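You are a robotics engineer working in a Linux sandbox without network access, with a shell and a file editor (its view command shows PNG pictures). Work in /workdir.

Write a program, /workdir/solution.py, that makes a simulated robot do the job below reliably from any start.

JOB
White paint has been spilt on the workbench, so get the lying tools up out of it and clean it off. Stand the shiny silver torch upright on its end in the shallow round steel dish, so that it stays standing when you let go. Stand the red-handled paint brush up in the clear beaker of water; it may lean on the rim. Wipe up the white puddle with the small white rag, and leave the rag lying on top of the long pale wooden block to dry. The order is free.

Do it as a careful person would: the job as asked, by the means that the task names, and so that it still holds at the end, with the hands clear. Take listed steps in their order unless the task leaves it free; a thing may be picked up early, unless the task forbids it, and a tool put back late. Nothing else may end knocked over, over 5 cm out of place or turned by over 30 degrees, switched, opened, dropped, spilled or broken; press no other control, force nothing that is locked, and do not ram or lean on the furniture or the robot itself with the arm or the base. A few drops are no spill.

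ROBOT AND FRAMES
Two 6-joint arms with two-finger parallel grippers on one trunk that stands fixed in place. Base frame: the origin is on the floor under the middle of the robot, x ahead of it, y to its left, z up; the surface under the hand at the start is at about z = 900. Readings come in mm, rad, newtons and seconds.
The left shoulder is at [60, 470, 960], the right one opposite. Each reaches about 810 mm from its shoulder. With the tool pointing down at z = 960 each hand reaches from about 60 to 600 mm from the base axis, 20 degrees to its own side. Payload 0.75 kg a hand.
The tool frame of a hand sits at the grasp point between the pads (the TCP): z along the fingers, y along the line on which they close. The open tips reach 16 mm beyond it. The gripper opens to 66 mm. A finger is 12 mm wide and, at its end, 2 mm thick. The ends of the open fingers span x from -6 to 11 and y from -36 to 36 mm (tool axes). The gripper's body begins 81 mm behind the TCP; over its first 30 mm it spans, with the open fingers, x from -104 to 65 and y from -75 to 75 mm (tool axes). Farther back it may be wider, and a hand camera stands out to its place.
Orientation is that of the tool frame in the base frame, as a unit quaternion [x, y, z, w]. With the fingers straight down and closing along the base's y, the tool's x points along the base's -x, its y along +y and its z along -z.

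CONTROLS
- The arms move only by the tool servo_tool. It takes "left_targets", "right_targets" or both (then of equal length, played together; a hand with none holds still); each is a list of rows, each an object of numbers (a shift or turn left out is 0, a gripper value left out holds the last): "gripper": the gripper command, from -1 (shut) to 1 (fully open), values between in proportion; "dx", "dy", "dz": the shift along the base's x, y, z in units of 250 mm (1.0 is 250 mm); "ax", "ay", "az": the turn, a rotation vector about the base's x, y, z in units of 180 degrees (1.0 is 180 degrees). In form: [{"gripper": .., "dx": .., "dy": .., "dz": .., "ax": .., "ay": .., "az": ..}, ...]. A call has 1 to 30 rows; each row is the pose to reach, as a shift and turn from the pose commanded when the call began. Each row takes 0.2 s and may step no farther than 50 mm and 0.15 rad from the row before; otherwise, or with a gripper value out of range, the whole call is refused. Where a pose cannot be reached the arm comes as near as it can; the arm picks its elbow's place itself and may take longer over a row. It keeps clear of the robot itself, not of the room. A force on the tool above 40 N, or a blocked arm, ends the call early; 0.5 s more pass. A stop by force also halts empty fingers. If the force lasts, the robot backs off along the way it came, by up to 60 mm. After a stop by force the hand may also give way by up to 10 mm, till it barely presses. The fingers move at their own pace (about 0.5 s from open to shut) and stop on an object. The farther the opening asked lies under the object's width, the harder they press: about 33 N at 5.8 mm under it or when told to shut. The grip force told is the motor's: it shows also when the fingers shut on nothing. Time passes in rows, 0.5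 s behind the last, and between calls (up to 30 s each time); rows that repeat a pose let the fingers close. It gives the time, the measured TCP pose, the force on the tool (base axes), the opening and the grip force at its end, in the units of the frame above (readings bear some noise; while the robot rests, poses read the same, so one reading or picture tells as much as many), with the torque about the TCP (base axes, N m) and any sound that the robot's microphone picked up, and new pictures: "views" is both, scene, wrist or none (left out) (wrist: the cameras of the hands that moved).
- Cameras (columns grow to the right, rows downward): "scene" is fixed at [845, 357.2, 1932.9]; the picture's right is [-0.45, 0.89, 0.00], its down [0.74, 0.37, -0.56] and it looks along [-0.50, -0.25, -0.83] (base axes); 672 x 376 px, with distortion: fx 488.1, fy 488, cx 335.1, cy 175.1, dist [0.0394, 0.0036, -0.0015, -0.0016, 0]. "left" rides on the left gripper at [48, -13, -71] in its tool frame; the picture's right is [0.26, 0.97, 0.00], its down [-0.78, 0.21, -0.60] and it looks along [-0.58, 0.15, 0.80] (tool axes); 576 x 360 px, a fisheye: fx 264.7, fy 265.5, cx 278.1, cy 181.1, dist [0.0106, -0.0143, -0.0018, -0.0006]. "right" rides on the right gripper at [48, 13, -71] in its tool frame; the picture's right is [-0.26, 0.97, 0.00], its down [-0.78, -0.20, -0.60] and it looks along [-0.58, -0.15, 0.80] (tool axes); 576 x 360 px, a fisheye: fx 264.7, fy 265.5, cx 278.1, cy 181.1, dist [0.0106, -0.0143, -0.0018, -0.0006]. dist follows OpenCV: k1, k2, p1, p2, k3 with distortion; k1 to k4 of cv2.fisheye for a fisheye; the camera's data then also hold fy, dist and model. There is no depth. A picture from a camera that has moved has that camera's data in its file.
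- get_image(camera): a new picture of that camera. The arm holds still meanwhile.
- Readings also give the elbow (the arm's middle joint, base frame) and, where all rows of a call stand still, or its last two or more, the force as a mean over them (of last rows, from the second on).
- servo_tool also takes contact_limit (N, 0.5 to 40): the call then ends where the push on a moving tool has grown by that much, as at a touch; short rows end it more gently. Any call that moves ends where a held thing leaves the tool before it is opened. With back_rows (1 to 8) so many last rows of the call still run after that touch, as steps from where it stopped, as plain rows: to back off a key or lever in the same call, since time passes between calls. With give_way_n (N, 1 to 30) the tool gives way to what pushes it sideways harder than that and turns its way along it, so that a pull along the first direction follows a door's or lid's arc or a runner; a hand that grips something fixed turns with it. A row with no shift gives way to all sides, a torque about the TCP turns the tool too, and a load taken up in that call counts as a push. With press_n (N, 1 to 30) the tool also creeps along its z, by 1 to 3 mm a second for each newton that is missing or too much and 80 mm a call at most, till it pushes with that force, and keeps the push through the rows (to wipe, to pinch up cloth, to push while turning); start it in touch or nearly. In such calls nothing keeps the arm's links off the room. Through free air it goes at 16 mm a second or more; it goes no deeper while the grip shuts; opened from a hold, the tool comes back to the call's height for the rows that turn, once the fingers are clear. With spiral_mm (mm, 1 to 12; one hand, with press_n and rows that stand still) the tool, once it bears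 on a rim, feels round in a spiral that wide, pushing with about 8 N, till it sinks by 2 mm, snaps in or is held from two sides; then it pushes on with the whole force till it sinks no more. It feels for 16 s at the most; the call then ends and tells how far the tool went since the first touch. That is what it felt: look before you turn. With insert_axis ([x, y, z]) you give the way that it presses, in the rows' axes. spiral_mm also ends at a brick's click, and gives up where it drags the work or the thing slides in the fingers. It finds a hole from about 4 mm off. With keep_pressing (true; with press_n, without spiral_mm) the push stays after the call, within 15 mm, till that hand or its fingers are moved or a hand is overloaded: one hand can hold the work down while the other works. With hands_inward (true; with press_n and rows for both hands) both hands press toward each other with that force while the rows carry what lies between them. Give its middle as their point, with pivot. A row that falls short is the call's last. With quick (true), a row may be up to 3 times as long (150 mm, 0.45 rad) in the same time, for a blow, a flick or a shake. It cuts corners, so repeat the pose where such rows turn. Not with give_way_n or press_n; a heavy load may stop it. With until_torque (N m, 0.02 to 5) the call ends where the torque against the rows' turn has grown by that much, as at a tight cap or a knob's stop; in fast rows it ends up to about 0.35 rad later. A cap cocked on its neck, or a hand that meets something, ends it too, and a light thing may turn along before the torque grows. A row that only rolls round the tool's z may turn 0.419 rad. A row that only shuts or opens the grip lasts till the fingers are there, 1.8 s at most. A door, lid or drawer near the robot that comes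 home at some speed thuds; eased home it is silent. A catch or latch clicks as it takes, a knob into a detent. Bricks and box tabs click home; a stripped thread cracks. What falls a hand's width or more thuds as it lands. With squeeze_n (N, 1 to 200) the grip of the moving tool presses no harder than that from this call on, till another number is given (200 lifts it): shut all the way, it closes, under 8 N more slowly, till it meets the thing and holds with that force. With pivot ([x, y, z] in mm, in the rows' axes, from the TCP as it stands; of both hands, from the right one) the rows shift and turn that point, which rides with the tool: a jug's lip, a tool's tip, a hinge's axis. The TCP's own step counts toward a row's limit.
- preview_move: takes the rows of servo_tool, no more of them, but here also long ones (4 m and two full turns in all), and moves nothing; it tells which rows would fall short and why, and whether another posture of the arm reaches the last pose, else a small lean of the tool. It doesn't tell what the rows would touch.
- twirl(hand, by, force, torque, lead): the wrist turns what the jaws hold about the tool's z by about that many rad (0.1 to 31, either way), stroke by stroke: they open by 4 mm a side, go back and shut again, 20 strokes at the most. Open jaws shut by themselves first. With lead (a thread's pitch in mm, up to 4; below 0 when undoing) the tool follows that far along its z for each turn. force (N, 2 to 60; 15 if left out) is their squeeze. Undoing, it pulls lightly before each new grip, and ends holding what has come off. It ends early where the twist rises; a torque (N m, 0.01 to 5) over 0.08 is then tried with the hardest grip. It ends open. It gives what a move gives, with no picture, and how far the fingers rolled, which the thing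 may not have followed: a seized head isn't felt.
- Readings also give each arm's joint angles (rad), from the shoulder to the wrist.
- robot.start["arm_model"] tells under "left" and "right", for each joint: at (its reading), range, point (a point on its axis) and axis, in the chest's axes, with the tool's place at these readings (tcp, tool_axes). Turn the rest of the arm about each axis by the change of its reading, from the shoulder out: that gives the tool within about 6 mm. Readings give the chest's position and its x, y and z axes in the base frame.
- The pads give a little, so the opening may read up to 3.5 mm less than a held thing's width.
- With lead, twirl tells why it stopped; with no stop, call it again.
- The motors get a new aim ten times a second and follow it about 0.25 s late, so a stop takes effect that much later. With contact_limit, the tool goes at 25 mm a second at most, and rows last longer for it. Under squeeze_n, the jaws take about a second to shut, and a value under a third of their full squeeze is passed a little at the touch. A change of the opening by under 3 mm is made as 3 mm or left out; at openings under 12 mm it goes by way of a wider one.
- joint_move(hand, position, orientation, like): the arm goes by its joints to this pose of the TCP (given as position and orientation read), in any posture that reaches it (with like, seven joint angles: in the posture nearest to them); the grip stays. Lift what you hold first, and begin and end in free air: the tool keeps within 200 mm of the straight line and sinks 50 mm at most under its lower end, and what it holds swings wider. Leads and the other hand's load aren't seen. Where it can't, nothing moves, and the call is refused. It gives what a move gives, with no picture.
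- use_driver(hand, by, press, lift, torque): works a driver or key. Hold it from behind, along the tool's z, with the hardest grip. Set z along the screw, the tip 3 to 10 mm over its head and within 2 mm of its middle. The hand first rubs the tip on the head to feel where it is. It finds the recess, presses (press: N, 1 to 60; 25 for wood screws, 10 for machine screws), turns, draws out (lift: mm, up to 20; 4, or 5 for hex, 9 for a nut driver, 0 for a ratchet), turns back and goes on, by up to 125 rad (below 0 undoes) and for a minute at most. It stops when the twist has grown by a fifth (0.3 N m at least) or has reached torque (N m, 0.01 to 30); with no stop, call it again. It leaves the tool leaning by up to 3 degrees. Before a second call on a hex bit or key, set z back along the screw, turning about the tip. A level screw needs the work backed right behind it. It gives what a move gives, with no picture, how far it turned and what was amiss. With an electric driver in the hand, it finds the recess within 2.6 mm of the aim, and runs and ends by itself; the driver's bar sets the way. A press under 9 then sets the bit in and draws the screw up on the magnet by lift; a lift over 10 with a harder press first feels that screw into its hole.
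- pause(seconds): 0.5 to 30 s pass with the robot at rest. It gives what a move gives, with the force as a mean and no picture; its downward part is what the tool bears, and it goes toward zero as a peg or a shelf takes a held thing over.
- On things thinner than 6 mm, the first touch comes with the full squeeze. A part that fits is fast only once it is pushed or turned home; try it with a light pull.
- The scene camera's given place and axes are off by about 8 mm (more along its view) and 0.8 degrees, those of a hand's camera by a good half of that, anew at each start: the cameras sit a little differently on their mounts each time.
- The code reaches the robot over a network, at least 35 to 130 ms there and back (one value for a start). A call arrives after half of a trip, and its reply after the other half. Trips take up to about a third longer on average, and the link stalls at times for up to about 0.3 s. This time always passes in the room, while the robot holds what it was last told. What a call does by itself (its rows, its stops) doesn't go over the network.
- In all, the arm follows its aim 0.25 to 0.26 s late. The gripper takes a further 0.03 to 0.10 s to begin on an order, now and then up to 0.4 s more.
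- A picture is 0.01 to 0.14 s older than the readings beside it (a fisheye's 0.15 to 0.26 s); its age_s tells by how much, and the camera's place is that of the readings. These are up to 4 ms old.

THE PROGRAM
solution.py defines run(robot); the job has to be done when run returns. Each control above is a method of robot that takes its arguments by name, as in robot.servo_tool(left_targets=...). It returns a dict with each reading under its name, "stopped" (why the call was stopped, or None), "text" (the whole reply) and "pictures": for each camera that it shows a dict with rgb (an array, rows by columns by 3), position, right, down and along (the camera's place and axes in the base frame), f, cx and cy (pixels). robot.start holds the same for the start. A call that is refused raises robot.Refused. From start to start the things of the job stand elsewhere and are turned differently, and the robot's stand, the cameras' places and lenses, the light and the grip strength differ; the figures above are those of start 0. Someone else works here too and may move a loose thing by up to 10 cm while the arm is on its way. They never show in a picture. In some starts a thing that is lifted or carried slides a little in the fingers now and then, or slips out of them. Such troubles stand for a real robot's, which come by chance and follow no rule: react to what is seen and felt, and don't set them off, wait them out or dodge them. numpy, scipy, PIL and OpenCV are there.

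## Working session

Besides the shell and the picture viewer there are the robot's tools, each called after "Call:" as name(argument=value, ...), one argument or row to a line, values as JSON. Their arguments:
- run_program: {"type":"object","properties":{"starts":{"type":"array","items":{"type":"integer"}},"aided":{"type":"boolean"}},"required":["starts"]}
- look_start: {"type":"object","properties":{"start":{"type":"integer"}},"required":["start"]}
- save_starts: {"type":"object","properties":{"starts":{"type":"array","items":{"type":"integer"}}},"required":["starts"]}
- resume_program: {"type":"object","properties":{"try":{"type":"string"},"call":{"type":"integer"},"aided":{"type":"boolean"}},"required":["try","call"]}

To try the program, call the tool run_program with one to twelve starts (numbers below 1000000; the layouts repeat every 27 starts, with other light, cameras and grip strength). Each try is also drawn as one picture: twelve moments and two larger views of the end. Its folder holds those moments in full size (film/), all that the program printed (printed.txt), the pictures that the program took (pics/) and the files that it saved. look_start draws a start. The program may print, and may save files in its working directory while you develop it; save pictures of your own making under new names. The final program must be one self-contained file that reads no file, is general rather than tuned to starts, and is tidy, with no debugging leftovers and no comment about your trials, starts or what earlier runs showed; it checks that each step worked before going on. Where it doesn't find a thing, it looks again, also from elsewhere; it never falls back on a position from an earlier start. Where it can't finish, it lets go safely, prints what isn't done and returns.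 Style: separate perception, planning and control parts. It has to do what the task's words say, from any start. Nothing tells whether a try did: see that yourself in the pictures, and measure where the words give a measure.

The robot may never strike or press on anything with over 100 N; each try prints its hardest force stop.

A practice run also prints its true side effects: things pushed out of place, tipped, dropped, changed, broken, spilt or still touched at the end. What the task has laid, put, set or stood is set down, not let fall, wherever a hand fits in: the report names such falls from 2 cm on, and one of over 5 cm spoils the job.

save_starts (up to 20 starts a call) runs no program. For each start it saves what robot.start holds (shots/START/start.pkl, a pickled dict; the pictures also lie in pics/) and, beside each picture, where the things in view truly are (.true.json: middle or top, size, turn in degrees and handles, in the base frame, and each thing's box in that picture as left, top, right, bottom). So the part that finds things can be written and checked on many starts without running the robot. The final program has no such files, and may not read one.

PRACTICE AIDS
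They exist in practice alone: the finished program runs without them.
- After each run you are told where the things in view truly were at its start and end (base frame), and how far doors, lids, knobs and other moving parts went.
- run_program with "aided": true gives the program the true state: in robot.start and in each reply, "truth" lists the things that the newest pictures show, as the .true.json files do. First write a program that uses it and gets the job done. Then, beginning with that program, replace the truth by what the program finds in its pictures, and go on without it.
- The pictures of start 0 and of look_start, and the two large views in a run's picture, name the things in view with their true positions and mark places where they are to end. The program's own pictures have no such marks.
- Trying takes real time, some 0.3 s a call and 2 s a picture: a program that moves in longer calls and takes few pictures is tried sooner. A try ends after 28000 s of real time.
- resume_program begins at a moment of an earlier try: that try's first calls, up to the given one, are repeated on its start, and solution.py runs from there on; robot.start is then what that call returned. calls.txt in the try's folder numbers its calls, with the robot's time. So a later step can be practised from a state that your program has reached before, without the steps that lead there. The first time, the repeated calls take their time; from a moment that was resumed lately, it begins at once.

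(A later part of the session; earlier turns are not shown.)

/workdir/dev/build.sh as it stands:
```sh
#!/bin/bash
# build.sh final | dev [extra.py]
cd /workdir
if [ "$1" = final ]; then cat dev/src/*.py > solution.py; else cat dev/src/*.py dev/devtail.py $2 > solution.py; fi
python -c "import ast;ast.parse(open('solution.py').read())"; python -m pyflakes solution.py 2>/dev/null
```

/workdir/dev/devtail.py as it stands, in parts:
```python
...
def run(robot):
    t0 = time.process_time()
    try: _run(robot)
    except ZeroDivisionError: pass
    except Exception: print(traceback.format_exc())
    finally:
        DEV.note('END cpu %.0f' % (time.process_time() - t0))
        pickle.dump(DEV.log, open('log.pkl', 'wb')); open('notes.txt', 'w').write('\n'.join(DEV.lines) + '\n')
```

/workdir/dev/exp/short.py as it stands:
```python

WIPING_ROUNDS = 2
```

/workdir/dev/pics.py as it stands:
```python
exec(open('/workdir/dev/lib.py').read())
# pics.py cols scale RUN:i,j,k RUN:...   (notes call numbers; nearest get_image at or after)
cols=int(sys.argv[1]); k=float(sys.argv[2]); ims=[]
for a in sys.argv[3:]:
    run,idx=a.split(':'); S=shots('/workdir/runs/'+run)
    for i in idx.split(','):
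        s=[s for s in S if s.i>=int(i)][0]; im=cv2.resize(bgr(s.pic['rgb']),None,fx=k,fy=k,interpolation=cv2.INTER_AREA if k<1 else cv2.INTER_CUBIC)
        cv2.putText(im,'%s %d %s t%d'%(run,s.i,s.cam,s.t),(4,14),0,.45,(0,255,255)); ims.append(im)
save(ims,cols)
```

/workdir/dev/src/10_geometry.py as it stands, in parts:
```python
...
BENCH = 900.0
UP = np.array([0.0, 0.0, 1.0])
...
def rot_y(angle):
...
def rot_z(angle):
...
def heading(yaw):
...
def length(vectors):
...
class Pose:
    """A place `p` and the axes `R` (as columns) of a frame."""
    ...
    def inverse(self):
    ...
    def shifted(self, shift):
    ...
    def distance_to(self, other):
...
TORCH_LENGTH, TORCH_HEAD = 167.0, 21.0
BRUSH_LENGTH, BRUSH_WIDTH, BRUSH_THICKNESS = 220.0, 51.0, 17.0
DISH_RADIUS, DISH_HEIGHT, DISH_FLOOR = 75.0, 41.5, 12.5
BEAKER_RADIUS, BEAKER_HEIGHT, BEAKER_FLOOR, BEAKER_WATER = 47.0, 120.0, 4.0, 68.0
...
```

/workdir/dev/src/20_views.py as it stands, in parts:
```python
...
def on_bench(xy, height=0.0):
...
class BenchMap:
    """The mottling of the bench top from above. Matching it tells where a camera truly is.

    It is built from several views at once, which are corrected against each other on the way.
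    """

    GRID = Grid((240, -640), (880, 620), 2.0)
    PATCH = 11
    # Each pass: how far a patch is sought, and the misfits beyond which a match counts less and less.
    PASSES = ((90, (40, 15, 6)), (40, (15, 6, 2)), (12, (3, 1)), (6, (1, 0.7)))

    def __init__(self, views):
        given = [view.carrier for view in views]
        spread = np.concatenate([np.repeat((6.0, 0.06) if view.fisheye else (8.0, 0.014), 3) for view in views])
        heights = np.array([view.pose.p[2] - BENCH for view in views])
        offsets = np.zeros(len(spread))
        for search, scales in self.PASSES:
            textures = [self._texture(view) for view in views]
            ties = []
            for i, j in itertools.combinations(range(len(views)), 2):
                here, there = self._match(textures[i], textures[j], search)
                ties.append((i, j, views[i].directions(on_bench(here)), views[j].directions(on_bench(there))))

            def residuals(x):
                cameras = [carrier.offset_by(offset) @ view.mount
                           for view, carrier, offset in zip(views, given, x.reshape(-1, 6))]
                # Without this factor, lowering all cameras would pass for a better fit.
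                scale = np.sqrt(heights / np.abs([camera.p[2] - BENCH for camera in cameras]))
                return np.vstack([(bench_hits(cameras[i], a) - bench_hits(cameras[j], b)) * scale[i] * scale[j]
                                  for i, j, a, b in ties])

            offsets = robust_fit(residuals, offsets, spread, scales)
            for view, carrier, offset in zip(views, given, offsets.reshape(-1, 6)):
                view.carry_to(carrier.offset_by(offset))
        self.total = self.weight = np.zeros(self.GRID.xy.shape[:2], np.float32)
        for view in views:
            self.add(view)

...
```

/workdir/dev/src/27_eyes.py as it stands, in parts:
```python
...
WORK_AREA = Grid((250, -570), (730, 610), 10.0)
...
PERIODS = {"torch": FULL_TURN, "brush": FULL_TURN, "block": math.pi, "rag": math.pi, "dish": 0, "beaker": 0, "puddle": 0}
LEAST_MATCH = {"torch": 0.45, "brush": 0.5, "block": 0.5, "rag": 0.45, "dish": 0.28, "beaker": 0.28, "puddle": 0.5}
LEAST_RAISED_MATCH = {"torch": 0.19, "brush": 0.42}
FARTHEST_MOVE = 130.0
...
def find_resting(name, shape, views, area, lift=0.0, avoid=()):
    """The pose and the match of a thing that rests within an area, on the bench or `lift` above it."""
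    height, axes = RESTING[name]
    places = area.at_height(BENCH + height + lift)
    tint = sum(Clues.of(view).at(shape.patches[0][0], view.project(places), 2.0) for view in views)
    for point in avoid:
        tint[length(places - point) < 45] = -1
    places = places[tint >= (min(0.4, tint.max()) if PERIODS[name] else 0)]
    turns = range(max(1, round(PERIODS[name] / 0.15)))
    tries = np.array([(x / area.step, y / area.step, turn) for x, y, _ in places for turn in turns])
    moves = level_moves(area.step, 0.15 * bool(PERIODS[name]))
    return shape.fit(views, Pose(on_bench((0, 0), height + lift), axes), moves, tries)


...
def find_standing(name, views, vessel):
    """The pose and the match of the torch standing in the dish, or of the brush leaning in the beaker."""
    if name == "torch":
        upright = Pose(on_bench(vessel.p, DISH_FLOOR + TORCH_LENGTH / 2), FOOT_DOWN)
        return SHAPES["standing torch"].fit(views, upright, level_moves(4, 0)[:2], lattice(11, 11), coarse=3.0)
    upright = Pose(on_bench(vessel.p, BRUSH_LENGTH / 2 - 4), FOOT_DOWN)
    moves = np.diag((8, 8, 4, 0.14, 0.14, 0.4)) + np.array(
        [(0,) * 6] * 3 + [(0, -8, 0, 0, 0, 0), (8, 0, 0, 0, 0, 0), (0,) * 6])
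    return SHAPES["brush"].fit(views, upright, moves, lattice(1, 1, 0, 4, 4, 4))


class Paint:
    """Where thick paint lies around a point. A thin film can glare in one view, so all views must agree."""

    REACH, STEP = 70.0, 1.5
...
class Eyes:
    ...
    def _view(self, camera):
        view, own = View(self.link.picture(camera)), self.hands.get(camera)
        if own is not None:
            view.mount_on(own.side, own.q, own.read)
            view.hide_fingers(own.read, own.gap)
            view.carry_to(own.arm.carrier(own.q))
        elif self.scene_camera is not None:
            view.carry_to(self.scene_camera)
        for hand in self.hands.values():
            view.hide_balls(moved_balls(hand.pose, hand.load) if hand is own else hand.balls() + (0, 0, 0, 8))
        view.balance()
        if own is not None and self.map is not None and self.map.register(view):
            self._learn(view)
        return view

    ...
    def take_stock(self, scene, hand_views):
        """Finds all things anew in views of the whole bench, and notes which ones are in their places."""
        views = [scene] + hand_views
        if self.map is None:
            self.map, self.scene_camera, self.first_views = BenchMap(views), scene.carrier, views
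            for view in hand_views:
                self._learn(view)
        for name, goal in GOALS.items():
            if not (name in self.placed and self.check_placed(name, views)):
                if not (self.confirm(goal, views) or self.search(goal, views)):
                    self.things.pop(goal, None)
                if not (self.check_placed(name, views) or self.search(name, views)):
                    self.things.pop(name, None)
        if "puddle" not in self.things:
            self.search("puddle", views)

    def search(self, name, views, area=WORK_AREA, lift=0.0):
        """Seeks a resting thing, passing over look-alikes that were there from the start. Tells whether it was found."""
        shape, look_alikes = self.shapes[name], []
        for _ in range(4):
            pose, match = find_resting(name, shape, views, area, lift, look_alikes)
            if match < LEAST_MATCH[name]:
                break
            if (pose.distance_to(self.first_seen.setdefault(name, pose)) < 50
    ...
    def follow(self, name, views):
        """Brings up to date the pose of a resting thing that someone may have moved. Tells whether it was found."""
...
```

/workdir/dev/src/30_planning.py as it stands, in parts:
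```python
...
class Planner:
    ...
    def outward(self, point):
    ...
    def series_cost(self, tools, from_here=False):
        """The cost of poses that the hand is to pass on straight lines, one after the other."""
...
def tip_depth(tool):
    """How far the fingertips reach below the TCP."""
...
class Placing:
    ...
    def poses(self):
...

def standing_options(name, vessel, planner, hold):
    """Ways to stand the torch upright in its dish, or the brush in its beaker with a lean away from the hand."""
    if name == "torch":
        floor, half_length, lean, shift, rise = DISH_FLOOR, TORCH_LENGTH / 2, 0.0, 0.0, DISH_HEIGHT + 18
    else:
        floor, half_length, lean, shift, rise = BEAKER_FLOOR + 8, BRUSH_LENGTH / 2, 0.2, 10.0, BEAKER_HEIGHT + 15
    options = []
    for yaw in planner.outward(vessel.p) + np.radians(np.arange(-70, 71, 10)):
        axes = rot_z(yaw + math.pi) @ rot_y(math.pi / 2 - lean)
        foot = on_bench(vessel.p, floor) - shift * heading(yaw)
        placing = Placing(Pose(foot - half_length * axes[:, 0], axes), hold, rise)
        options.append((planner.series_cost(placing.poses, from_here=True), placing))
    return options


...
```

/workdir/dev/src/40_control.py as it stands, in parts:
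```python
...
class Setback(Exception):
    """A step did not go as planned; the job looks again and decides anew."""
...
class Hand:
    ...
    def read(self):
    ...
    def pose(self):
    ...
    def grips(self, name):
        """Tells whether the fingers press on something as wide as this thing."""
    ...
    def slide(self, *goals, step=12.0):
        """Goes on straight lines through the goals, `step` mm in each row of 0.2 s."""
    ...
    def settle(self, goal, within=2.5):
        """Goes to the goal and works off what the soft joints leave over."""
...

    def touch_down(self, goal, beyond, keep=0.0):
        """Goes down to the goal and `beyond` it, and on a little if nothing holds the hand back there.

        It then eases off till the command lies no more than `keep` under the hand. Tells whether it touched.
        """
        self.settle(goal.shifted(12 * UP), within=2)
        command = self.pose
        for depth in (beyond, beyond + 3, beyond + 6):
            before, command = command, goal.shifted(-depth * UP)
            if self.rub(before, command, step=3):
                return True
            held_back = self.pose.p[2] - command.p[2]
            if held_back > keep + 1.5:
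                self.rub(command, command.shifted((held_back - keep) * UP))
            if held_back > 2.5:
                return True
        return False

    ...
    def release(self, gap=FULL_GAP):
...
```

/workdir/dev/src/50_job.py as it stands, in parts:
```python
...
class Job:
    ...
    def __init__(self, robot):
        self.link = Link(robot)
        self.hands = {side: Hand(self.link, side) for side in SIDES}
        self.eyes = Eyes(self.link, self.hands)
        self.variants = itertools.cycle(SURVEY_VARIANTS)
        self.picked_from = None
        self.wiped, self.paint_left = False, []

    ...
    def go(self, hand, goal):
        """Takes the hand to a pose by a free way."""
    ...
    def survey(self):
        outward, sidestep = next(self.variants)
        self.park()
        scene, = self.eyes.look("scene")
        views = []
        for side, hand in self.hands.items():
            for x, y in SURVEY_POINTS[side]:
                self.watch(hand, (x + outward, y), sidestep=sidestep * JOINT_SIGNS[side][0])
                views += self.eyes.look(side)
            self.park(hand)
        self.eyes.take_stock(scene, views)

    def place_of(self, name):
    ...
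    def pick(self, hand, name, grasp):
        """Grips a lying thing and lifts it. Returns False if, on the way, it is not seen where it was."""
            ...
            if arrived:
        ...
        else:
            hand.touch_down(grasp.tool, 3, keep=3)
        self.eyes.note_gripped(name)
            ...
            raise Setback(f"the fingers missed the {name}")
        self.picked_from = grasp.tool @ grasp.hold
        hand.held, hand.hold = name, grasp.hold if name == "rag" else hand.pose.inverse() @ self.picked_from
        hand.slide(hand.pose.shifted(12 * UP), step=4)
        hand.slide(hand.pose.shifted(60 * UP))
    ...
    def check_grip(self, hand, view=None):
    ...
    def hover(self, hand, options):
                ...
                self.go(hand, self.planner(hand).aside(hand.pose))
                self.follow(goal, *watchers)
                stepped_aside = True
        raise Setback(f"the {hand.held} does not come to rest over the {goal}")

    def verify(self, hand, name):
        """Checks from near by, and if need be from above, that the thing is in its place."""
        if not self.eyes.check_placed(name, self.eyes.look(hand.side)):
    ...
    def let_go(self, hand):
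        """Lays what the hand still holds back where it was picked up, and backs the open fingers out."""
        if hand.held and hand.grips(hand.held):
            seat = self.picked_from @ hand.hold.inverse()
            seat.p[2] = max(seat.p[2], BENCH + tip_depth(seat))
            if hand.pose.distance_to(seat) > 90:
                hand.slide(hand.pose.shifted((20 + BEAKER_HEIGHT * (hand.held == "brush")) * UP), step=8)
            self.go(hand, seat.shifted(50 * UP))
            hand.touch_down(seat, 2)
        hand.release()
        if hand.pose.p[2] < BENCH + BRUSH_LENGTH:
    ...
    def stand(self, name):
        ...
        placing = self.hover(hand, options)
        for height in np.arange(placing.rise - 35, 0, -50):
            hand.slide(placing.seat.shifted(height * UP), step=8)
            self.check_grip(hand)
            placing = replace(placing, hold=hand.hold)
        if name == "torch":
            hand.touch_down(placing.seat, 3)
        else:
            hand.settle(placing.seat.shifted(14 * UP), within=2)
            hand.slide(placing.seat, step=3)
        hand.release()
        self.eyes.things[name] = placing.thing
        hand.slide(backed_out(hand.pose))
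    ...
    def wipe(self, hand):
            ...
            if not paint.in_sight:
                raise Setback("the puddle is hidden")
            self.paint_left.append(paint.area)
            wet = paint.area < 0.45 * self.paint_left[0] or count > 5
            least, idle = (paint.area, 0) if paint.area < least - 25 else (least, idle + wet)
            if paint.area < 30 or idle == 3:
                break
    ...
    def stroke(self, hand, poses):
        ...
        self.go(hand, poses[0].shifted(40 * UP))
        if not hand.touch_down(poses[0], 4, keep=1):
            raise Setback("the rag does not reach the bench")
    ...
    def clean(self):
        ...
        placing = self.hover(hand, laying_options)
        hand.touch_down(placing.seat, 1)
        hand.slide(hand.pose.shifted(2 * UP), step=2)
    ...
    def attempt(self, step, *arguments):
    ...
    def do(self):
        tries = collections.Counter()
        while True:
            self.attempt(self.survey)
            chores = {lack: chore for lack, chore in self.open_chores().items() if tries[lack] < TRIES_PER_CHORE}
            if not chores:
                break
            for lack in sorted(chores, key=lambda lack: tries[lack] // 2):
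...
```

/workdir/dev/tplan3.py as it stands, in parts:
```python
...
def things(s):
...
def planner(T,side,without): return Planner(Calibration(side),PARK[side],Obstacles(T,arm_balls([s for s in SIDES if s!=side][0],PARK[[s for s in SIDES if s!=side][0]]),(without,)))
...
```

```bash
cd /workdir && python - <<'EOF'
def edit(p,*pairs):
    s=open(p).read()
    for a,b in pairs:
        assert s.count(a)==1,(p,a,s.count(a)); s=s.replace(a,b)
    open(p,'w').write(s)
edit('dev/src/20_views.py',
('''        self.total = self.weight = np.zeros(self.GRID.xy.shape[:2], np.float32)
''','''        self.sound = all(len(here) > 20 for i, _, here, _ in ties if i == 0)
        self.total = self.weight = np.zeros(self.GRID.xy.shape[:2], np.float32)
'''),
('''    It is built from several views at once, which are corrected against each other on the way.
''','''    It is built from several views at once, which are corrected against each other on the way.
    It is `sound` if each of them could be tied to the first.
'''))
edit('dev/src/27_eyes.py',
('"puddle": 0.5}','"puddle": 0.55}'),
('LEAST_RAISED_MATCH = {"torch": 0.19, "brush": 0.42}','LEAST_RAISED_MATCH = {"torch": 0.17, "brush": 0.42}'),
('''        """Finds all things anew in views of the whole bench, and notes which ones are in their places."""
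''','''        """Finds all things anew in views of the whole bench, and notes which ones are in their places.

        Returns False if the views do not fit together.
        """
'''),
('''            self.map, self.scene_camera, self.first_views = BenchMap(views), scene.carrier, views
''','''            bench_map = BenchMap(views)
            if not bench_map.sound:
                return False
            self.map, self.scene_camera, self.first_views = bench_map, scene.carrier, views
'''),
('''        if "puddle" not in self.things:
            self.search("puddle", views)

    def search(self, name, views, area=WORK_AREA, lift=0.0):
        """Seeks a resting thing, passing over look-alikes that were there from the start. Tells whether it was found."""
        shape, look_alikes = self.shapes[name], []
''','''        if "puddle" not in self.things:
            self.search("puddle", views, avoid=[pose.p for pose in self.things.values()])
        for view in self.first_views:
            view.clues = None
        return True

    def search(self, name, views, area=WORK_AREA, lift=0.0, avoid=()):
        """Seeks a resting thing, passing over look-alikes that were there from the start. Tells whether it was found."""
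        shape, look_alikes = self.shapes[name], list(avoid)
'''),
('''    for point in avoid:
        tint[length(places - point) < 45] = -1
    places = places[tint >= (min(0.4, tint.max()) if PERIODS[name] else 0)]
''','''    for point in avoid:
        tint[length((places - point)[..., :2]) < 45] = -1
    places = places[tint >= min(0.4 * bool(PERIODS[name]), tint.max())]
'''))
edit('dev/src/30_planning.py',
('''    if name == "torch":
        floor, half_length, lean, shift, rise = DISH_FLOOR, TORCH_LENGTH / 2, 0.0, 0.0, DISH_HEIGHT + 18
    else:
        floor, half_length, lean, shift, rise = BEAKER_FLOOR + 8, BRUSH_LENGTH / 2, 0.2, 10.0, BEAKER_HEIGHT + 15
    options = []
    for yaw in planner.outward(vessel.p) + np.radians(np.arange(-70, 71, 10)):
        axes = rot_z(yaw + math.pi) @ rot_y(math.pi / 2 - lean)
        foot = on_bench(vessel.p, floor) - shift * heading(yaw)
        placing = Placing(Pose(foot - half_length * axes[:, 0], axes), hold, rise)
        options.append((planner.series_cost(placing.poses, from_here=True), placing))
    return options
''','''    # A stance: its cost, the lean, and how far short of the vessel's middle the foot is set.
    if name == "torch":
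        floor, half_length, rise = DISH_FLOOR, TORCH_LENGTH / 2, DISH_HEIGHT + 18
        stances = ((0, 0.0, 0), (5, 0.0, 16), (15, 0.08, 16), (15, -0.08, 16))
    else:
        floor, half_length, rise = BEAKER_FLOOR + 8, BRUSH_LENGTH / 2, BEAKER_HEIGHT + 15
        stances = ((0, 0.2, 10), (15, 0.0, 0))
    options = []
    for (cost, lean, short), swerve in itertools.product(stances, np.radians(np.arange(-70, 71, 10))):
        if not options or cost < min(map(cost_of, options)):
            yaw = planner.outward(vessel.p) + swerve
            axes = rot_z(yaw + math.pi) @ rot_y(math.pi / 2 - lean)
            foot = on_bench(vessel.p, floor) - short * heading(yaw)
            placing = Placing(Pose(foot - half_length * axes[:, 0], axes), hold, rise)
            options.append((cost + planner.series_cost(placing.poses, from_here=True), placing))
    return options
'''))
edit('dev/src/40_control.py',
('''    def touch_down(self, goal, beyond, keep=0.0):
        """Goes down to the goal and `beyond` it, and on a little if nothing holds the hand back there.

        It then eases off till the command lies no more than `keep` under the hand. Tells whether it touched.
        """
        self.settle(goal.shifted(12 * UP), within=2)
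        command = self.pose
        for depth in (beyond, beyond + 3, beyond + 6):
''','''    def touch_down(self, goal, depths, keep=0.0):
        """Goes down to one depth under the goal after the other, till something holds the hand back.

        It then eases off till the command lies no more than `keep` under the hand. Tells whether it touched.
        """
        self.settle(goal.shifted((15 - depths[0]) * UP), within=2)
        command = self.pose
        for depth in depths:
'''))
edit('dev/src/50_job.py',
('''        self.eyes.take_stock(scene, views)
''','''        if not self.eyes.take_stock(scene, views):
            raise Setback("the pictures of the bench do not fit together")
'''),
("hand.touch_down(grasp.tool, 3, keep=3)","hand.touch_down(grasp.tool, (3, 6, 9), keep=3)"),
('''        self.picked_from = grasp.tool @ grasp.hold
        hand.held, hand.hold = name, grasp.hold if name == "rag" else hand.pose.inverse() @ self.picked_from
''','''        self.last_grasp = grasp
        hand.held, hand.hold = name, grasp.hold if name == "rag" else hand.pose.inverse() @ grasp.tool @ grasp.hold
'''),
("        self.picked_from = None\n","        self.last_grasp = None\n"),
("                self.follow(goal, *watchers)\n","                self.follow(goal, hand.side, *watchers)\n"),
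('''        if hand.held and hand.grips(hand.held):
            seat = self.picked_from @ hand.hold.inverse()
            seat.p[2] = max(seat.p[2], BENCH + tip_depth(seat))
            if hand.pose.distance_to(seat) > 90:
                hand.slide(hand.pose.shifted((20 + BEAKER_HEIGHT * (hand.held == "brush")) * UP), step=8)
            self.go(hand, seat.shifted(50 * UP))
            hand.touch_down(seat, 2)
''','''        if hand.held and hand.grips(hand.held):
            seat = way_back(self.planner(hand), self.last_grasp, hand.hold)
            self.go(hand, seat.shifted(70 * UP))
            hand.touch_down(seat, range(-6, 10, 3))
'''),
('''        for height in np.arange(placing.rise - 35, 0, -50):
            hand.slide(placing.seat.shifted(height * UP), step=8)
            self.check_grip(hand)
            placing = replace(placing, hold=hand.hold)
        if name == "torch":
            hand.touch_down(placing.seat, 3)
        else:
            hand.settle(placing.seat.shifted(14 * UP), within=2)
            hand.slide(placing.seat, step=3)
        hand.release()
''','''        try:
            self.lower(hand, placing)
        except Setback:
            if hand.grips(name):
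                hand.slide(placing.hover, step=8)
            raise
        hand.release()
'''),
('''    def verify(self, hand, name):
''','''    def lower(self, hand, placing):
        """Lowers the held torch or brush into its vessel, checking on the way how it sits in the fingers."""
        for height in np.arange(placing.rise - 30, 10, -50):
            hand.slide(placing.seat.shifted(height * UP), step=8)
            self.check_grip(hand)
            placing = replace(placing, hold=hand.hold)
        if hand.held == "brush":
            hand.settle(placing.seat.shifted(14 * UP), within=2)
            hand.slide(placing.seat, step=3)
        elif not hand.touch_down(placing.seat, range(-5, 20, 4)):
            raise Setback("the torch does not touch the floor of the dish")

    def verify(self, hand, name):
'''),
('''                raise Setback("the puddle is hidden")
''','''                raise Setback("the puddle is hidden")
            if paint.area < 1000 and not self.paint_left:
                self.eyes.things.pop("puddle")
                raise Setback("there is no puddle where one was thought to be")
'''),
("hand.touch_down(poses[0], 4, keep=1)","hand.touch_down(poses[0], (4, 7, 10), keep=1)"),
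("hand.touch_down(placing.seat, 1)","hand.touch_down(placing.seat, (1, 4, 7))"),
('''        while True:
            self.attempt(self.survey)
''','''        while True:
            for hand in self.hands.values():
                self.attempt(self.let_go, hand)
            self.attempt(self.survey)
'''),
('''                    for hand in self.hands.values():
                        self.attempt(self.let_go, hand)
                    break
''','''                    break
'''))
edit('dev/src/30_planning.py',
('''def standing_options(name''','''def way_back(planner, grasp, hold):
    """The tool pose in which to lay a thing back, allowing if possible for how it has moved in the fingers."""
    seat = grasp.tool @ grasp.hold @ hold.inverse()
    seat.p[2] = max(seat.p[2], BENCH + tip_depth(seat))
    return grasp.tool if math.isinf(planner.series_cost([seat.shifted(70 * UP), seat])) else seat


def standing_options(name'''))
EOF
python dev/tplan3.py torch; dev/build.sh dev dev/exp/short.py; grep -n "def let_go" -A 12 dev/src/50_job.py
```

```text
torch 0:l1 1:l16 2:l1 3:l1 4:l1 5:l1 6:l1 7:l1 8:l8 9:l2 10:l1 11:l10 12:l10 13:l1 14:l1 15:l1 16:l7 17:l1 18:l1 19:l1 20:l4 21:l1 22:l1 23:l3 24:l3 25:l1 26:l6 4s
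  moved torch inf 7 >10 15 of 81 1:[477  97]85>[609  85] cinf; 16:[499 183]147>[634  44] cinf; 18:[486  52]-101>[598  99] cinf; 1:[422  63]98>[609  85] c26; 10:[408 109]-152>[490  30] cinf; 11:[494 157]129>[670  91] cinf; 11:[476 149]132>[670  91] cinf; 25:[419  69]-105>[540  80] cinf
  moved dish inf 1 >10 8 of 81 11:[402 181]118>[762  75] c31; 19:[369  57]-88>[473 112] cinf
177:    def let_go(self, hand):
178-        """Lays what the hand still holds back where it was picked up, and backs the open fingers out."""
179-        if hand.held and hand.grips(hand.held):
180-            seat = way_back(self.planner(hand), self.last_grasp, hand.hold)
181-            self.go(hand, seat.shifted(70 * UP))
182-            hand.touch_down(seat, range(-6, 10, 3))
183-        hand.release()
184-        if hand.pose.p[2] < BENCH + BRUSH_LENGTH:
185-            hand.slide(backed_out(hand.pose))
186-
187-    # --- The chores ---
188-
189-    def stand(self, name):
```

```bash
cd /workdir && sed -i "s/DEV.note('END cpu %.0f' % (time.process_time() - t0))/DEV.note('END cpu %.0f mem %d' % (time.process_time() - t0, __import__('resource').getrusage(0).ru_maxrss \/\/ 1024))/" dev/devtail.py && dev/build.sh dev dev/exp/short.py
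```

```text
(no output)
```

Call:
run_program(
  starts=[8,11,12,13,14,15],
  aided=true,
)

```text
start 8: the program ran to its end; ended at 312 s after 211 calls; force stops 0; side effects: none; picture: runs/035_start8/film.png
truly, at the start (base frame, mm): torch middle [395.0, 229.0, 922.0], turned 153.0 degrees; steel parts dish middle [610.0, 93.0, 921.0], turned -157.0 degrees; paint brush middle [405.0, -251.0, 908.0], turned -149.0 degrees; water beaker middle [495.0, -81.0, 960.0], turned -174.0 degrees; white rag middle [545.0, 241.0, 903.0], its own corners [[492.0, 257.0, 903.0], [564.0, 193.0, 903.0], [597.0, 223.0, 903.0], [525.0, 287.0, 903.0]], 100% lying open; maple offcut middle [396.0, 426.0, 910.0], turned -136.0 degrees; guitar neck middle [154.0, -771.0, 992.0], turned -21.0 degrees; sanding block middle [578.0, -539.0, 910.0], turned -42.0 degrees; inner neck holder bar middle [209.0, -807.0, 1020.0], turned to -0.0 degrees (shut 0.0, open 110.0); high E guitar string middle [274.0, -824.0, 944.0]; B guitar string middle [250.0, -821.0, 941.0]; outer neck holder bar middle [45.0, -746.0, 980.0], turned to 0.6 degrees (shut 0.0, open 110.0); G guitar string middle [232.0, -815.0, 933.0]; D guitar string middle [227.0, -820.0, 930.0]; A guitar string middle [232.0, -833.0, 932.0]; low E guitar string middle [242.0, -842.0, 934.0]
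truly, at the end (base frame, mm): torch middle [612.0, 93.0, 996.0], turned 11.0 degrees; steel parts dish middle [610.0, 93.0, 921.0], turned -157.0 degrees; paint brush middle [521.0, -82.0, 1002.0], turned 177.0 degrees; water beaker middle [495.0, -81.0, 960.0], turned -174.0 degrees; white rag middle [395.0, 422.0, 925.0], its own corners [[379.0, 376.0, 923.0], [438.0, 429.0, 923.0], [414.0, 464.0, 923.0], [350.0, 410.0, 923.0]], 87% lying open; maple offcut middle [396.0, 426.0, 910.0], turned -136.0 degrees; guitar neck middle [154.0, -771.0, 992.0], turned -21.0 degrees; inner neck holder bar middle [209.0, -807.0, 1020.0], turned to -0.0 degrees (shut 0.0, open 110.0); old bridge plate middle [550.0, 500.0, 906.0], turned -90.0 degrees; sanding block middle [578.0, -539.0, 910.0], turned -42.0 degrees; outer neck holder bar middle [45.0, -746.0, 980.0], turned to 0.6 degrees (shut 0.0, open 110.0); high E guitar string middle [274.0, -824.0, 944.0]; B guitar string middle [250.0, -821.0, 941.0]; G guitar string middle [232.0, -815.0, 933.0]; D guitar string middle [227.0, -820.0, 930.0]
truly, parts that move: inner neck holder bar turns from 0 (shut) to 110 (open) degrees: -0 at the start, -0 to -0 on the way, -0 at the end; outer neck holder bar turns from 0 (shut) to 110 (open) degrees: 0.6 at the start, 0.6 to 0.6 on the way, 0.6 at the end; cleaner start key slides from 0 (shut) to 2 (open) mm: -0 at the start, -0 to -0 on the way, -0 at the end; cleaner lid turns from 0 (shut) to 105 (open) degrees: -0 at the start, -0 to -0 on the way, -0 at the end; buffing wheel turns from 0 (shut) to 360 (open) degrees: 0 at the start, 0 to 0 on the way, 0 at the end; kitchen scale tare button slides from 0 (shut) to 2 (open) mm: -0 at the start, -0 to -0 on the way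, -0 at the end; buffer power key slides from 0 (shut) to 2 (open) mm: -0 at the start, -0 to -0 on the way, -0 at the end; multimeter dial turns from 0 (shut) to 180 (open) degrees: 0 at the start, 0 to 0 on the way, 0 at the end

start 11: the program ran to its end; ended at 296 s after 200 calls; force stops 0; side effects: none; picture: runs/035_start11/film.png
truly, at the start (base frame, mm): torch middle [402.0, 181.0, 922.0], turned 118.0 degrees; steel parts dish middle [670.0, 91.0, 921.0], turned 165.0 degrees; paint brush middle [415.0, -264.0, 908.0], turned -56.0 degrees; water beaker middle [536.0, -94.0, 960.0], turned 88.0 degrees; white rag middle [595.0, 241.0, 903.0], its own corners [[542.0, 257.0, 903.0], [614.0, 193.0, 903.0], [647.0, 223.0, 903.0], [575.0, 287.0, 903.0]], 100% lying open; maple offcut middle [505.0, 466.0, 910.0], turned 92.0 degrees; guitar neck middle [204.0, -771.0, 992.0], turned -21.0 degrees; inner neck holder bar middle [259.0, -807.0, 1020.0], turned to -0.0 degrees (shut 0.0, open 110.0); sixth tuning peg middle [36.0, -662.0, 975.0], turned to 0.0 degrees (shut 0.0, open 360.0); outer neck holder bar middle [95.0, -746.0, 980.0], turned to 0.6 degrees (shut 0.0, open 110.0); G guitar string middle [282.0, -815.0, 933.0]; B guitar string middle [300.0, -821.0, 941.0]; high E guitar string middle [324.0, -824.0, 944.0]; sanding block middle [628.0, -539.0, 910.0], turned -42.0 degrees; D guitar string middle [277.0, -820.0, 930.0]; A guitar string middle [282.0, -833.0, 932.0]
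truly, at the end (base frame, mm): torch middle [667.0, 97.0, 996.0], turned -43.0 degrees; steel parts dish middle [670.0, 91.0, 921.0], turned 165.0 degrees; paint brush middle [552.0, -73.0, 1002.0], turned -127.0 degrees; water beaker middle [536.0, -94.0, 960.0], turned 88.0 degrees; white rag middle [502.0, 477.0, 925.0], its own corners [[475.0, 511.0, 923.0], [481.0, 441.0, 923.0], [518.0, 433.0, 923.0], [518.0, 518.0, 923.0]], 79% lying open; maple offcut middle [505.0, 466.0, 910.0], turned 92.0 degrees; guitar neck middle [204.0, -771.0, 992.0], turned -21.0 degrees; sixth tuning peg middle [36.0, -662.0, 975.0], turned to 0.0 degrees (shut 0.0, open 360.0); inner neck holder bar middle [259.0, -807.0, 1020.0], turned to -0.0 degrees (shut 0.0, open 110.0); outer neck holder bar middle [95.0, -746.0, 980.0], turned to 0.6 degrees (shut 0.0, open 110.0); fifth tuning peg middle [1.0, -651.0, 966.0], turned to 0.0 degrees (shut 0.0, open 360.0); G guitar string middle [282.0, -815.0, 933.0]; B guitar string middle [300.0, -821.0, 941.0]; high E guitar string middle [324.0, -824.0, 944.0]; D guitar string middle [277.0, -820.0, 930.0]; old bridge plate middle [600.0, 500.0, 906.0], turned -90.0 degrees
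truly, parts that move: inner neck holder bar turns from 0 (shut) to 110 (open) degrees: -0 at the start, -0 to -0 on the way, -0 at the end; sixth tuning peg turns from 0 (shut) to 360 (open) degrees: 0 at the start, 0 to 0 on the way, 0 at the end; outer neck holder bar turns from 0 (shut) to 110 (open) degrees: 0.6 at the start, 0.6 to 0.6 on the way, 0.6 at the end; cleaner lid turns from 0 (shut) to 105 (open) degrees: -0 at the start, -0 to -0 on the way, -0 at the end; buffing wheel turns from 0 (shut) to 360 (open) degrees: 0 at the start, 0 to 0 on the way, 0 at the end; kitchen scale tare button slides from 0 (shut) to 2 (open) mm: -0 at the start, -0 to -0 on the way, -0 at the end; fifth tuning peg turns from 0 (shut) to 360 (open) degrees: 0 at the start, 0 to 0 on the way, 0 at the end; buffer power key slides from 0 (shut) to 2 (open) mm: -0 at the start, -0 to -0 on the way, -0 at the end

start 12: the program ran to its end; ended at 276 s after 190 calls; force stops 0; side effects: none; picture: runs/035_start12/film.png
truly, at the start (base frame, mm): torch middle [364.0, 115.0, 922.0], turned 91.0 degrees; steel parts dish middle [540.0, 80.0, 921.0], turned -90.0 degrees; paint brush middle [533.0, -339.0, 908.0], turned 115.0 degrees; water beaker middle [495.0, -79.0, 960.0], turned -24.0 degrees; white rag middle [545.0, 241.0, 903.0], its own corners [[492.0, 257.0, 903.0], [564.0, 193.0, 903.0], [597.0, 223.0, 903.0], [525.0, 287.0, 903.0]], 100% lying open; maple offcut middle [353.0, 505.0, 910.0], turned 70.0 degrees; guitar neck middle [154.0, -771.0, 992.0], turned -21.0 degrees; inner neck holder bar middle [209.0, -807.0, 1020.0], turned to -0.0 degrees (shut 0.0, open 110.0); sanding block middle [578.0, -539.0, 910.0], turned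 -42.0 degrees; high E guitar string middle [274.0, -824.0, 944.0]; B guitar string middle [250.0, -821.0, 941.0]; outer neck holder bar middle [45.0, -746.0, 980.0], turned to 0.6 degrees (shut 0.0, open 110.0); G guitar string middle [232.0, -815.0, 933.0]; D guitar string middle [227.0, -820.0, 930.0]; A guitar string middle [232.0, -833.0, 932.0]; low E guitar string middle [242.0, -842.0, 934.0]
truly, at the end (base frame, mm): torch middle [542.0, 94.0, 996.0], turned -80.0 degrees; steel parts dish middle [540.0, 80.0, 921.0], turned -90.0 degrees; paint brush middle [520.0, -72.0, 1002.0], turned -166.0 degrees; water beaker middle [495.0, -79.0, 960.0], turned -24.0 degrees; white rag middle [355.0, 490.0, 924.0], its own corners [[369.0, 445.0, 921.0], [388.0, 520.0, 923.0], [350.0, 541.0, 923.0], [326.0, 453.0, 923.0]], 92% lying open; maple offcut middle [353.0, 505.0, 910.0], turned 70.0 degrees; guitar neck middle [154.0, -771.0, 992.0], turned -21.0 degrees; inner neck holder bar middle [209.0, -807.0, 1020.0], turned to -0.0 degrees (shut 0.0, open 110.0); old bridge plate middle [550.0, 500.0, 906.0], turned -90.0 degrees; outer neck holder bar middle [45.0, -746.0, 980.0], turned to 0.6 degrees (shut 0.0, open 110.0); sanding block middle [578.0, -539.0, 910.0], turned -42.0 degrees; high E guitar string middle [274.0, -824.0, 944.0]; B guitar string middle [250.0, -821.0, 941.0]; G guitar string middle [232.0, -815.0, 933.0]; D guitar string middle [227.0, -820.0, 930.0]
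truly, parts that move: inner neck holder bar turns from 0 (shut) to 110 (open) degrees: -0 at the start, -0 to -0 on the way, -0 at the end; outer neck holder bar turns from 0 (shut) to 110 (open) degrees: 0.6 at the start, 0.6 to 0.6 on the way, 0.6 at the end; cleaner start key slides from 0 (shut) to 2 (open) mm: -0 at the start, -0 to -0 on the way, -0 at the end; cleaner lid turns from 0 (shut) to 105 (open) degrees: -0 at the start, -0 to -0 on the way, -0 at the end; buffing wheel turns from 0 (shut) to 360 (open) degrees: 0 at the start, 0 to 0 on the way, 0 at the end; kitchen scale tare button slides from 0 (shut) to 2 (open) mm: -0 at the start, -0 to -0 on the way, -0 at the end; buffer power key slides from 0 (shut) to 2 (open) mm: -0 at the start, -0 to -0 on the way, -0 at the end; screwdriver case lid turns from 0 (shut) to 115 (open) degrees: -0 at the start, -0 to -0 on the way, -0 at the end

start 13: the program ran to its end; ended at 400 s after 277 calls; force stops 0; side effects: none; picture: runs/035_start13/film.png
truly, at the start (base frame, mm): torch middle [377.0, 313.0, 922.0], turned 2.0 degrees; steel parts dish middle [541.0, 110.0, 921.0], turned 4.0 degrees; paint brush middle [545.0, -342.0, 908.0], turned -120.0 degrees; water beaker middle [488.0, -65.0, 960.0], turned -70.0 degrees; white rag middle [545.0, 241.0, 903.0], its own corners [[492.0, 257.0, 903.0], [564.0, 193.0, 903.0], [597.0, 223.0, 903.0], [525.0, 287.0, 903.0]], 100% lying open; maple offcut middle [355.0, 492.0, 910.0], turned 80.0 degrees; guitar neck middle [154.0, -771.0, 992.0], turned -21.0 degrees; inner neck holder bar middle [209.0, -807.0, 1020.0], turned to -0.0 degrees (shut 0.0, open 110.0); sanding block middle [578.0, -539.0, 910.0], turned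 -42.0 degrees; high E guitar string middle [274.0, -824.0, 944.0]; B guitar string middle [250.0, -821.0, 941.0]; outer neck holder bar middle [45.0, -746.0, 980.0], turned to 0.6 degrees (shut 0.0, open 110.0); G guitar string middle [232.0, -815.0, 933.0]; D guitar string middle [227.0, -820.0, 930.0]; A guitar string middle [232.0, -833.0, 932.0]; low E guitar string middle [242.0, -842.0, 934.0]
truly, at the end (base frame, mm): torch middle [518.0, 125.0, 946.0], turned -56.0 degrees; steel parts dish middle [541.0, 110.0, 921.0], turned 5.0 degrees; paint brush middle [494.0, -39.0, 1002.0], turned -103.0 degrees; water beaker middle [488.0, -65.0, 960.0], turned -70.0 degrees; white rag middle [352.0, 485.0, 925.0], its own corners [[369.0, 440.0, 923.0], [378.0, 517.0, 923.0], [348.0, 529.0, 923.0], [325.0, 448.0, 923.0]], 73% lying open; maple offcut middle [355.0, 492.0, 910.0], turned 80.0 degrees; guitar neck middle [154.0, -771.0, 992.0], turned -21.0 degrees; inner neck holder bar middle [209.0, -807.0, 1020.0], turned to -0.0 degrees (shut 0.0, open 110.0); old bridge plate middle [550.0, 500.0, 906.0], turned -90.0 degrees; sanding block middle [578.0, -539.0, 910.0], turned -42.0 degrees; outer neck holder bar middle [45.0, -746.0, 980.0], turned to 0.6 degrees (shut 0.0, open 110.0); high E guitar string middle [274.0, -824.0, 944.0]; B guitar string middle [250.0, -821.0, 941.0]; G guitar string middle [232.0, -815.0, 933.0]; D guitar string middle [227.0, -820.0, 930.0]
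truly, parts that move: inner neck holder bar turns from 0 (shut) to 110 (open) degrees: -0 at the start, -0 to -0 on the way, -0 at the end; outer neck holder bar turns from 0 (shut) to 110 (open) degrees: 0.6 at the start, 0.6 to 0.6 on the way, 0.6 at the end; cleaner start key slides from 0 (shut) to 2 (open) mm: -0 at the start, -0 to -0 on the way, -0 at the end; cleaner lid turns from 0 (shut) to 105 (open) degrees: -0 at the start, -0 to -0 on the way, -0 at the end; buffing wheel turns from 0 (shut) to 360 (open) degrees: 0 at the start, 0 to 0 on the way, 0 at the end; sixth tuning peg turns from 0 (shut) to 360 (open) degrees: 0 at the start, 0 to 0 on the way, 0 at the end; buffer power key slides from 0 (shut) to 2 (open) mm: -0 at the start, -0 to -0 on the way, -0 at the end; peg winder handle turns from 0 (shut) to 360 (open) degrees: 0 at the start, 0 to 0 on the way, 0 at the end
Setback: the torch was not found.
Setback: the torch was not found.
Setback: the torch was not found.
Setback: the torch was not found.
Not done: the torch does not stand in the dish.

start 14: the program ran to its end; ended at 282 s after 205 calls; force stops 0; side effects: none; picture: runs/035_start14/film.png
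truly, at the start (base frame, mm): torch middle [389.0, 179.0, 922.0], turned 39.0 degrees; steel parts dish middle [636.0, 98.0, 921.0], turned -90.0 degrees; paint brush middle [382.0, -374.0, 908.0], turned 11.0 degrees; water beaker middle [505.0, -151.0, 960.0], turned 83.0 degrees; white rag middle [545.0, 241.0, 903.0], its own corners [[492.0, 257.0, 903.0], [564.0, 193.0, 903.0], [597.0, 223.0, 903.0], [525.0, 287.0, 903.0]], 100% lying open; maple offcut middle [448.0, 488.0, 910.0], turned 77.0 degrees; guitar neck middle [154.0, -771.0, 992.0], turned -21.0 degrees; inner neck holder bar middle [209.0, -807.0, 1020.0], turned to -0.0 degrees (shut 0.0, open 110.0); sanding block middle [578.0, -539.0, 910.0], turned -42.0 degrees; sixth tuning peg middle [-14.0, -662.0, 975.0], turned to 0.0 degrees (shut 0.0, open 360.0); high E guitar string middle [274.0, -824.0, 944.0]; B guitar string middle [250.0, -821.0, 941.0]; G guitar string middle [232.0, -815.0, 933.0]; outer neck holder bar middle [45.0, -746.0, 980.0], turned to 0.6 degrees (shut 0.0, open 110.0); D guitar string middle [227.0, -820.0, 930.0]; A guitar string middle [232.0, -833.0, 932.0]
truly, at the end (base frame, mm): torch middle [631.0, 97.0, 996.0], turned -43.0 degrees; steel parts dish middle [636.0, 98.0, 921.0], turned -90.0 degrees; paint brush middle [512.0, -126.0, 1003.0], turned -109.0 degrees; water beaker middle [505.0, -151.0, 960.0], turned 84.0 degrees; white rag middle [447.0, 479.0, 924.0], its own corners [[457.0, 427.0, 923.0], [479.0, 518.0, 923.0], [437.0, 531.0, 923.0], [416.0, 440.0, 923.0]], 100% lying open; maple offcut middle [448.0, 488.0, 910.0], turned 77.0 degrees; guitar neck middle [154.0, -771.0, 992.0], turned -21.0 degrees; inner neck holder bar middle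 [209.0, -807.0, 1020.0], turned to -0.0 degrees (shut 0.0, open 110.0); old bridge plate middle [550.0, 500.0, 906.0], turned -90.0 degrees; sixth tuning peg middle [-14.0, -662.0, 975.0], turned to 0.0 degrees (shut 0.0, open 360.0); outer neck holder bar middle [45.0, -746.0, 980.0], turned to 0.6 degrees (shut 0.0, open 110.0); sanding block middle [578.0, -539.0, 910.0], turned -42.0 degrees; high E guitar string middle [274.0, -824.0, 944.0]; B guitar string middle [250.0, -821.0, 941.0]; G guitar string middle [232.0, -815.0, 933.0]; D guitar string middle [227.0, -820.0, 930.0]
truly, parts that move: inner neck holder bar turns from 0 (shut) to 110 (open) degrees: -0 at the start, -0 to -0 on the way, -0 at the end; sixth tuning peg turns from 0 (shut) to 360 (open) degrees: 0 at the start, 0 to 0 on the way, 0 at the end; outer neck holder bar turns from 0 (shut) to 110 (open) degrees: 0.6 at the start, 0.6 to 0.6 on the way, 0.6 at the end; fifth tuning peg turns from 0 (shut) to 360 (open) degrees: 0 at the start, 0 to 0 on the way, 0 at the end; cleaner start key slides from 0 (shut) to 2 (open) mm: -0 at the start, -0 to -0 on the way, -0 at the end; cleaner lid turns from 0 (shut) to 105 (open) degrees: -0 at the start, -0 to -0 on the way, -0 at the end; buffing wheel turns from 0 (shut) to 360 (open) degrees: 0 at the start, 0 to 0 on the way, 0 at the end; buffer power key slides from 0 (shut) to 2 (open) mm: -0 at the start, -0 to -0 on the way, -0 at the end

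start 15: the program ran to its end; ended at 306 s after 197 calls; force stops 0; side effects: none; picture: runs/035_start15/film.png
truly, at the start (base frame, mm): torch middle [298.0, 217.0, 922.0], turned -123.0 degrees; steel parts dish middle [552.0, 38.0, 921.0], turned 95.0 degrees; paint brush middle [391.0, -228.0, 908.0], turned 3.0 degrees; water beaker middle [444.0, -113.0, 960.0], turned 84.0 degrees; white rag middle [495.0, 191.0, 903.0], its own corners [[442.0, 207.0, 903.0], [514.0, 143.0, 903.0], [547.0, 173.0, 903.0], [475.0, 237.0, 903.0]], 100% lying open; maple offcut middle [389.0, 425.0, 910.0], turned 124.0 degrees; old bridge plate middle [500.0, 450.0, 906.0], turned -90.0 degrees; sanding block middle [528.0, -589.0, 910.0], turned -42.0 degrees; dull control plate middle [590.0, 430.0, 901.0], turned -95.0 degrees; black meter plug middle [597.0, -720.0, 967.0], turned -86.0 degrees; guitar neck middle [104.0, -821.0, 992.0], turned -21.0 degrees; inner neck holder bar middle [159.0, -857.0, 1020.0], turned to -0.0 degrees (shut 0.0, open 110.0); spare knob middle [654.0, -574.0, 912.0], turned -50.0 degrees; red meter plug middle [606.0, -738.0, 967.0], turned -86.0 degrees
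truly, at the end (base frame, mm): torch middle [550.0, 33.0, 996.0], turned -1.0 degrees; steel parts dish middle [552.0, 38.0, 921.0], turned 95.0 degrees; paint brush middle [451.0, -88.0, 1002.0], turned -106.0 degrees; water beaker middle [444.0, -113.0, 960.0], turned 84.0 degrees; white rag middle [394.0, 409.0, 924.0], its own corners [[438.0, 387.0, 923.0], [391.0, 455.0, 923.0], [352.0, 436.0, 923.0], [402.0, 362.0, 923.0]], 96% lying open; maple offcut middle [389.0, 425.0, 910.0], turned 124.0 degrees; old bridge plate middle [500.0, 450.0, 906.0], turned -90.0 degrees; sanding block middle [528.0, -589.0, 910.0], turned -42.0 degrees; dull control plate middle [590.0, 430.0, 901.0], turned -95.0 degrees; guitar neck middle [104.0, -821.0, 992.0], turned -21.0 degrees; inner neck holder bar middle [159.0, -857.0, 1020.0], turned to -0.0 degrees (shut 0.0, open 110.0)
truly, parts that move: inner neck holder bar turns from 0 (shut) to 110 (open) degrees: -0 at the start, -0 to -0 on the way, -0 at the end; cleaner start key slides from 0 (shut) to 2 (open) mm: -0 at the start, -0 to -0 on the way, -0 at the end; buffing wheel turns from 0 (shut) to 360 (open) degrees: 0 at the start, 0 to 0 on the way, 0 at the end; cleaner lid turns from 0 (shut) to 105 (open) degrees: -0 at the start, -0 to -0 on the way, -0 at the end; kitchen scale tare button slides from 0 (shut) to 2 (open) mm: -0 at the start, -0 to -0 on the way, -0 at the end; buffer power key slides from 0 (shut) to 2 (open) mm: -0 at the start, -0 to -0 on the way, -0 at the end; multimeter dial turns from 0 (shut) to 180 (open) degrees: 0 at the start, 0 to 0 on the way, 0 at the end
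```

```bash
cd /workdir; python dev/sum.py 035; grep -v " reg " runs/035_start13/notes.txt | sed -n 8,26p | cut -c1-160; python dev/pics.py 3 0.95 035_start13:$(grep "stand torch" runs/035_start13/notes.txt | head -1 | awk '{print $1-12","$1}'),$(grep "stand torch" runs/035_start13/notes.txt | sed -n 2p | awk '{print $1-2","$1-1","$1","$1+1}')
```

```text
== 035_start8 212 t312 END cpu 21 mem 638
   rdish:59,58 rtorch:72,74,78 rbeaker:45,40,40 rbrush:78,74,75 rblock:83,75 rrag:75,67,68,78,80 rpuddle:89 htorch:42,33,31 storch:22,28 hbrush:71,59,61,61,61 sbrush:73,55
   plan torchleft7.8 ragleft0.9 brushright5.6 | paint 4176,3452
== 035_start11 201 t296 END cpu 19 mem 519
   rdish:59,49 rtorch:68,72,72 rbeaker:48,44 rbrush:74,74,76 rblock:70,52 rrag:77,66,67,75,72 rpuddle:99 htorch:39,35,35 storch:26,27 hbrush:71,61,61,62 sbrush:66,58
   plan torchleft10.7 ragleft1.0 brushright1.5 | paint 4453,3292
== 035_start12 191 t276 END cpu 20 mem 538
   rdish:63,55 rtorch:66,74,75 rbeaker:46,39 rbrush:78,77,79 rblock:81,84 rrag:78,69,70,78,80 rpuddle:92 htorch:44,28,30 storch:21,28 hbrush:76,61,63,62 sbrush:74,59
   plan torchleft11.5 torchright14.8 ragleft0.9 brushright3.1 | paint 4234,3665
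== 035_start13 278 t400 END cpu 69 mem 1037
   rdish:61,59,59,60,49,51,52,50,50 rtorch:73,74,73,53,53,53,53,45,39,46,45,53,53,53,53,45,45 rbeaker:48,45,46 rbrush:80,80,78 rblock:82,74 rrag:66,67,69,75,74,75,75,74,75 rpuddle:88 htorch:47,36,34,36,39 storch:19,10,10,08,09,10,09 hbrush:70,60,61,61,61 sbrush:71,66,64,66,66,64
   plan torchleft0.7 ragleft1.1 brushright7.3 | paint 4097,3589
   206 t288 PRINT Setback: the torch was not found.
   224 t317 PRINT Setback: the torch was not found.
   242 t342 PRINT Setback: the torch was not found.
   260 t370 PRINT Setback: the torch was not found.
   278 t400 PRINT Not done: the torch does not stand in the dish.
== 035_start14 206 t282 END cpu 21 mem 542
   rdish:57,56 rtorch:72,23,44,74,75,80 rbeaker:48,48 rbrush:78,78,75 rblock:83,80 rrag:70,68,69,77,77 rpuddle:91 htorch:37,28,30 storch:27,28 hbrush:73,43,49,56 sbrush:73,65
   plan torchleft1.0 torchleft1.1 ragleft0.7 brushright0.9 | paint 4194,5454
   82 t111 STOP row 2 (left hand): the held thing left the tool; the commanded pose is now the measured one
== 035_start15 198 t306 END cpu 21 mem 541
   rdish:63,59 rtorch:59,75,78 rbeaker:48,43 rbrush:75,80,76 rblock:84,66 rrag:77,71,70,82,80 rpuddle:93 htorch:40,36,34 storch:37,30 hbrush:66,53,57,60 sbrush:72,64
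   plan torchleft1.0 ragleft2.3 brushright0.8 | paint 4016,2416
21 t22 rest rag n48 l0 m0.66 at[546 238 903] y138 t-0 d[ 1 -3  0] tyNone ttNone
21 t22 rest puddle n48 l0 m0.88 at[361 -53 900] y0 t90
21 t22 plan torch left cost0.7 along-23 tilt0.25
25 t38 rest torch n3 l0 m0.74 at[374 311 919] y2 t-3 d[-3 -2 -3] ty2.0 tt0
28 t41 rest torch n3 l0 m0.73 at[375 311 919] y2 t-3 d[-2 -2 -3] ty2.0 tt0
31 t45 grip 0 z900.6 l F[0 2 6] g28.7/20.2
35 t49 held torch m0.47 ch[-24.2  -8.    5.7][ 3.2 20.2  1.2] at[399 302 991] y-0 t18 d[25 -8 16] ty3.0 tt48
43 t60 held torch m0.36 ch[-13.7  -1.7   5.3][ 1.7 12.6  1. ] at[ 536  105 1045] y-53 t77 d[ -4  29 -33] ty-64.0 tt129
43 t60 rest dish n3 l0 m0.59 at[541 107 900] y0 t90 d[  0  -3 -21] ty4.0 tt0
48 t64 held torch m0.34 ch[-11.3  -2.2   9.2][0.5 0.2 0. ] at[ 542  112 1041] y45 t89 d[-15  34 -41] ty-59.0 tt115
48 t64 rest dish n3 l0 m0.59 at[541 106 900] y0 t90 d[  0  -4 -21] ty4.0 tt0
53 t67 held torch m0.36 ch[-1.6 -0.8  1.9][-0.2 -0.1  0.6] at[ 542  106 1054] y17 t90 d[-15  34 -43] ty-62.0 tt115
53 t67 rest dish n3 l0 m0.60 at[542 107 900] y0 t90 d[  1  -3 -21] ty4.0 tt0
56 t70 held torch m0.39 ch[ 5.4  1.4 10.6][0.4 0.6 2.2] at[ 547   96 1019] y11 t88 d[ -9  24 -47] ty-62.0 tt115
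65 t80 touch True l err[-1.8  2.8 -8.3][ 0.2 -0.2 -0. ] F[ -6   4 -13] g27.6/20.1
66 t82 grip 66.0 z1047.5 l F[ 8 -6 -1] g65.8/0.1
69 t85 stand torch m0.19 at[559 118 996] y0 t90 d[41 -7 50] ty-56.0 tt144
71 t93 plan rag left cost1.1 along-0 tilt0.70
75 t100 rest rag n3 l0 m0.67 at[551 233 903] y136 t-0 d[ 6 -8  0] tyNone ttNone
```

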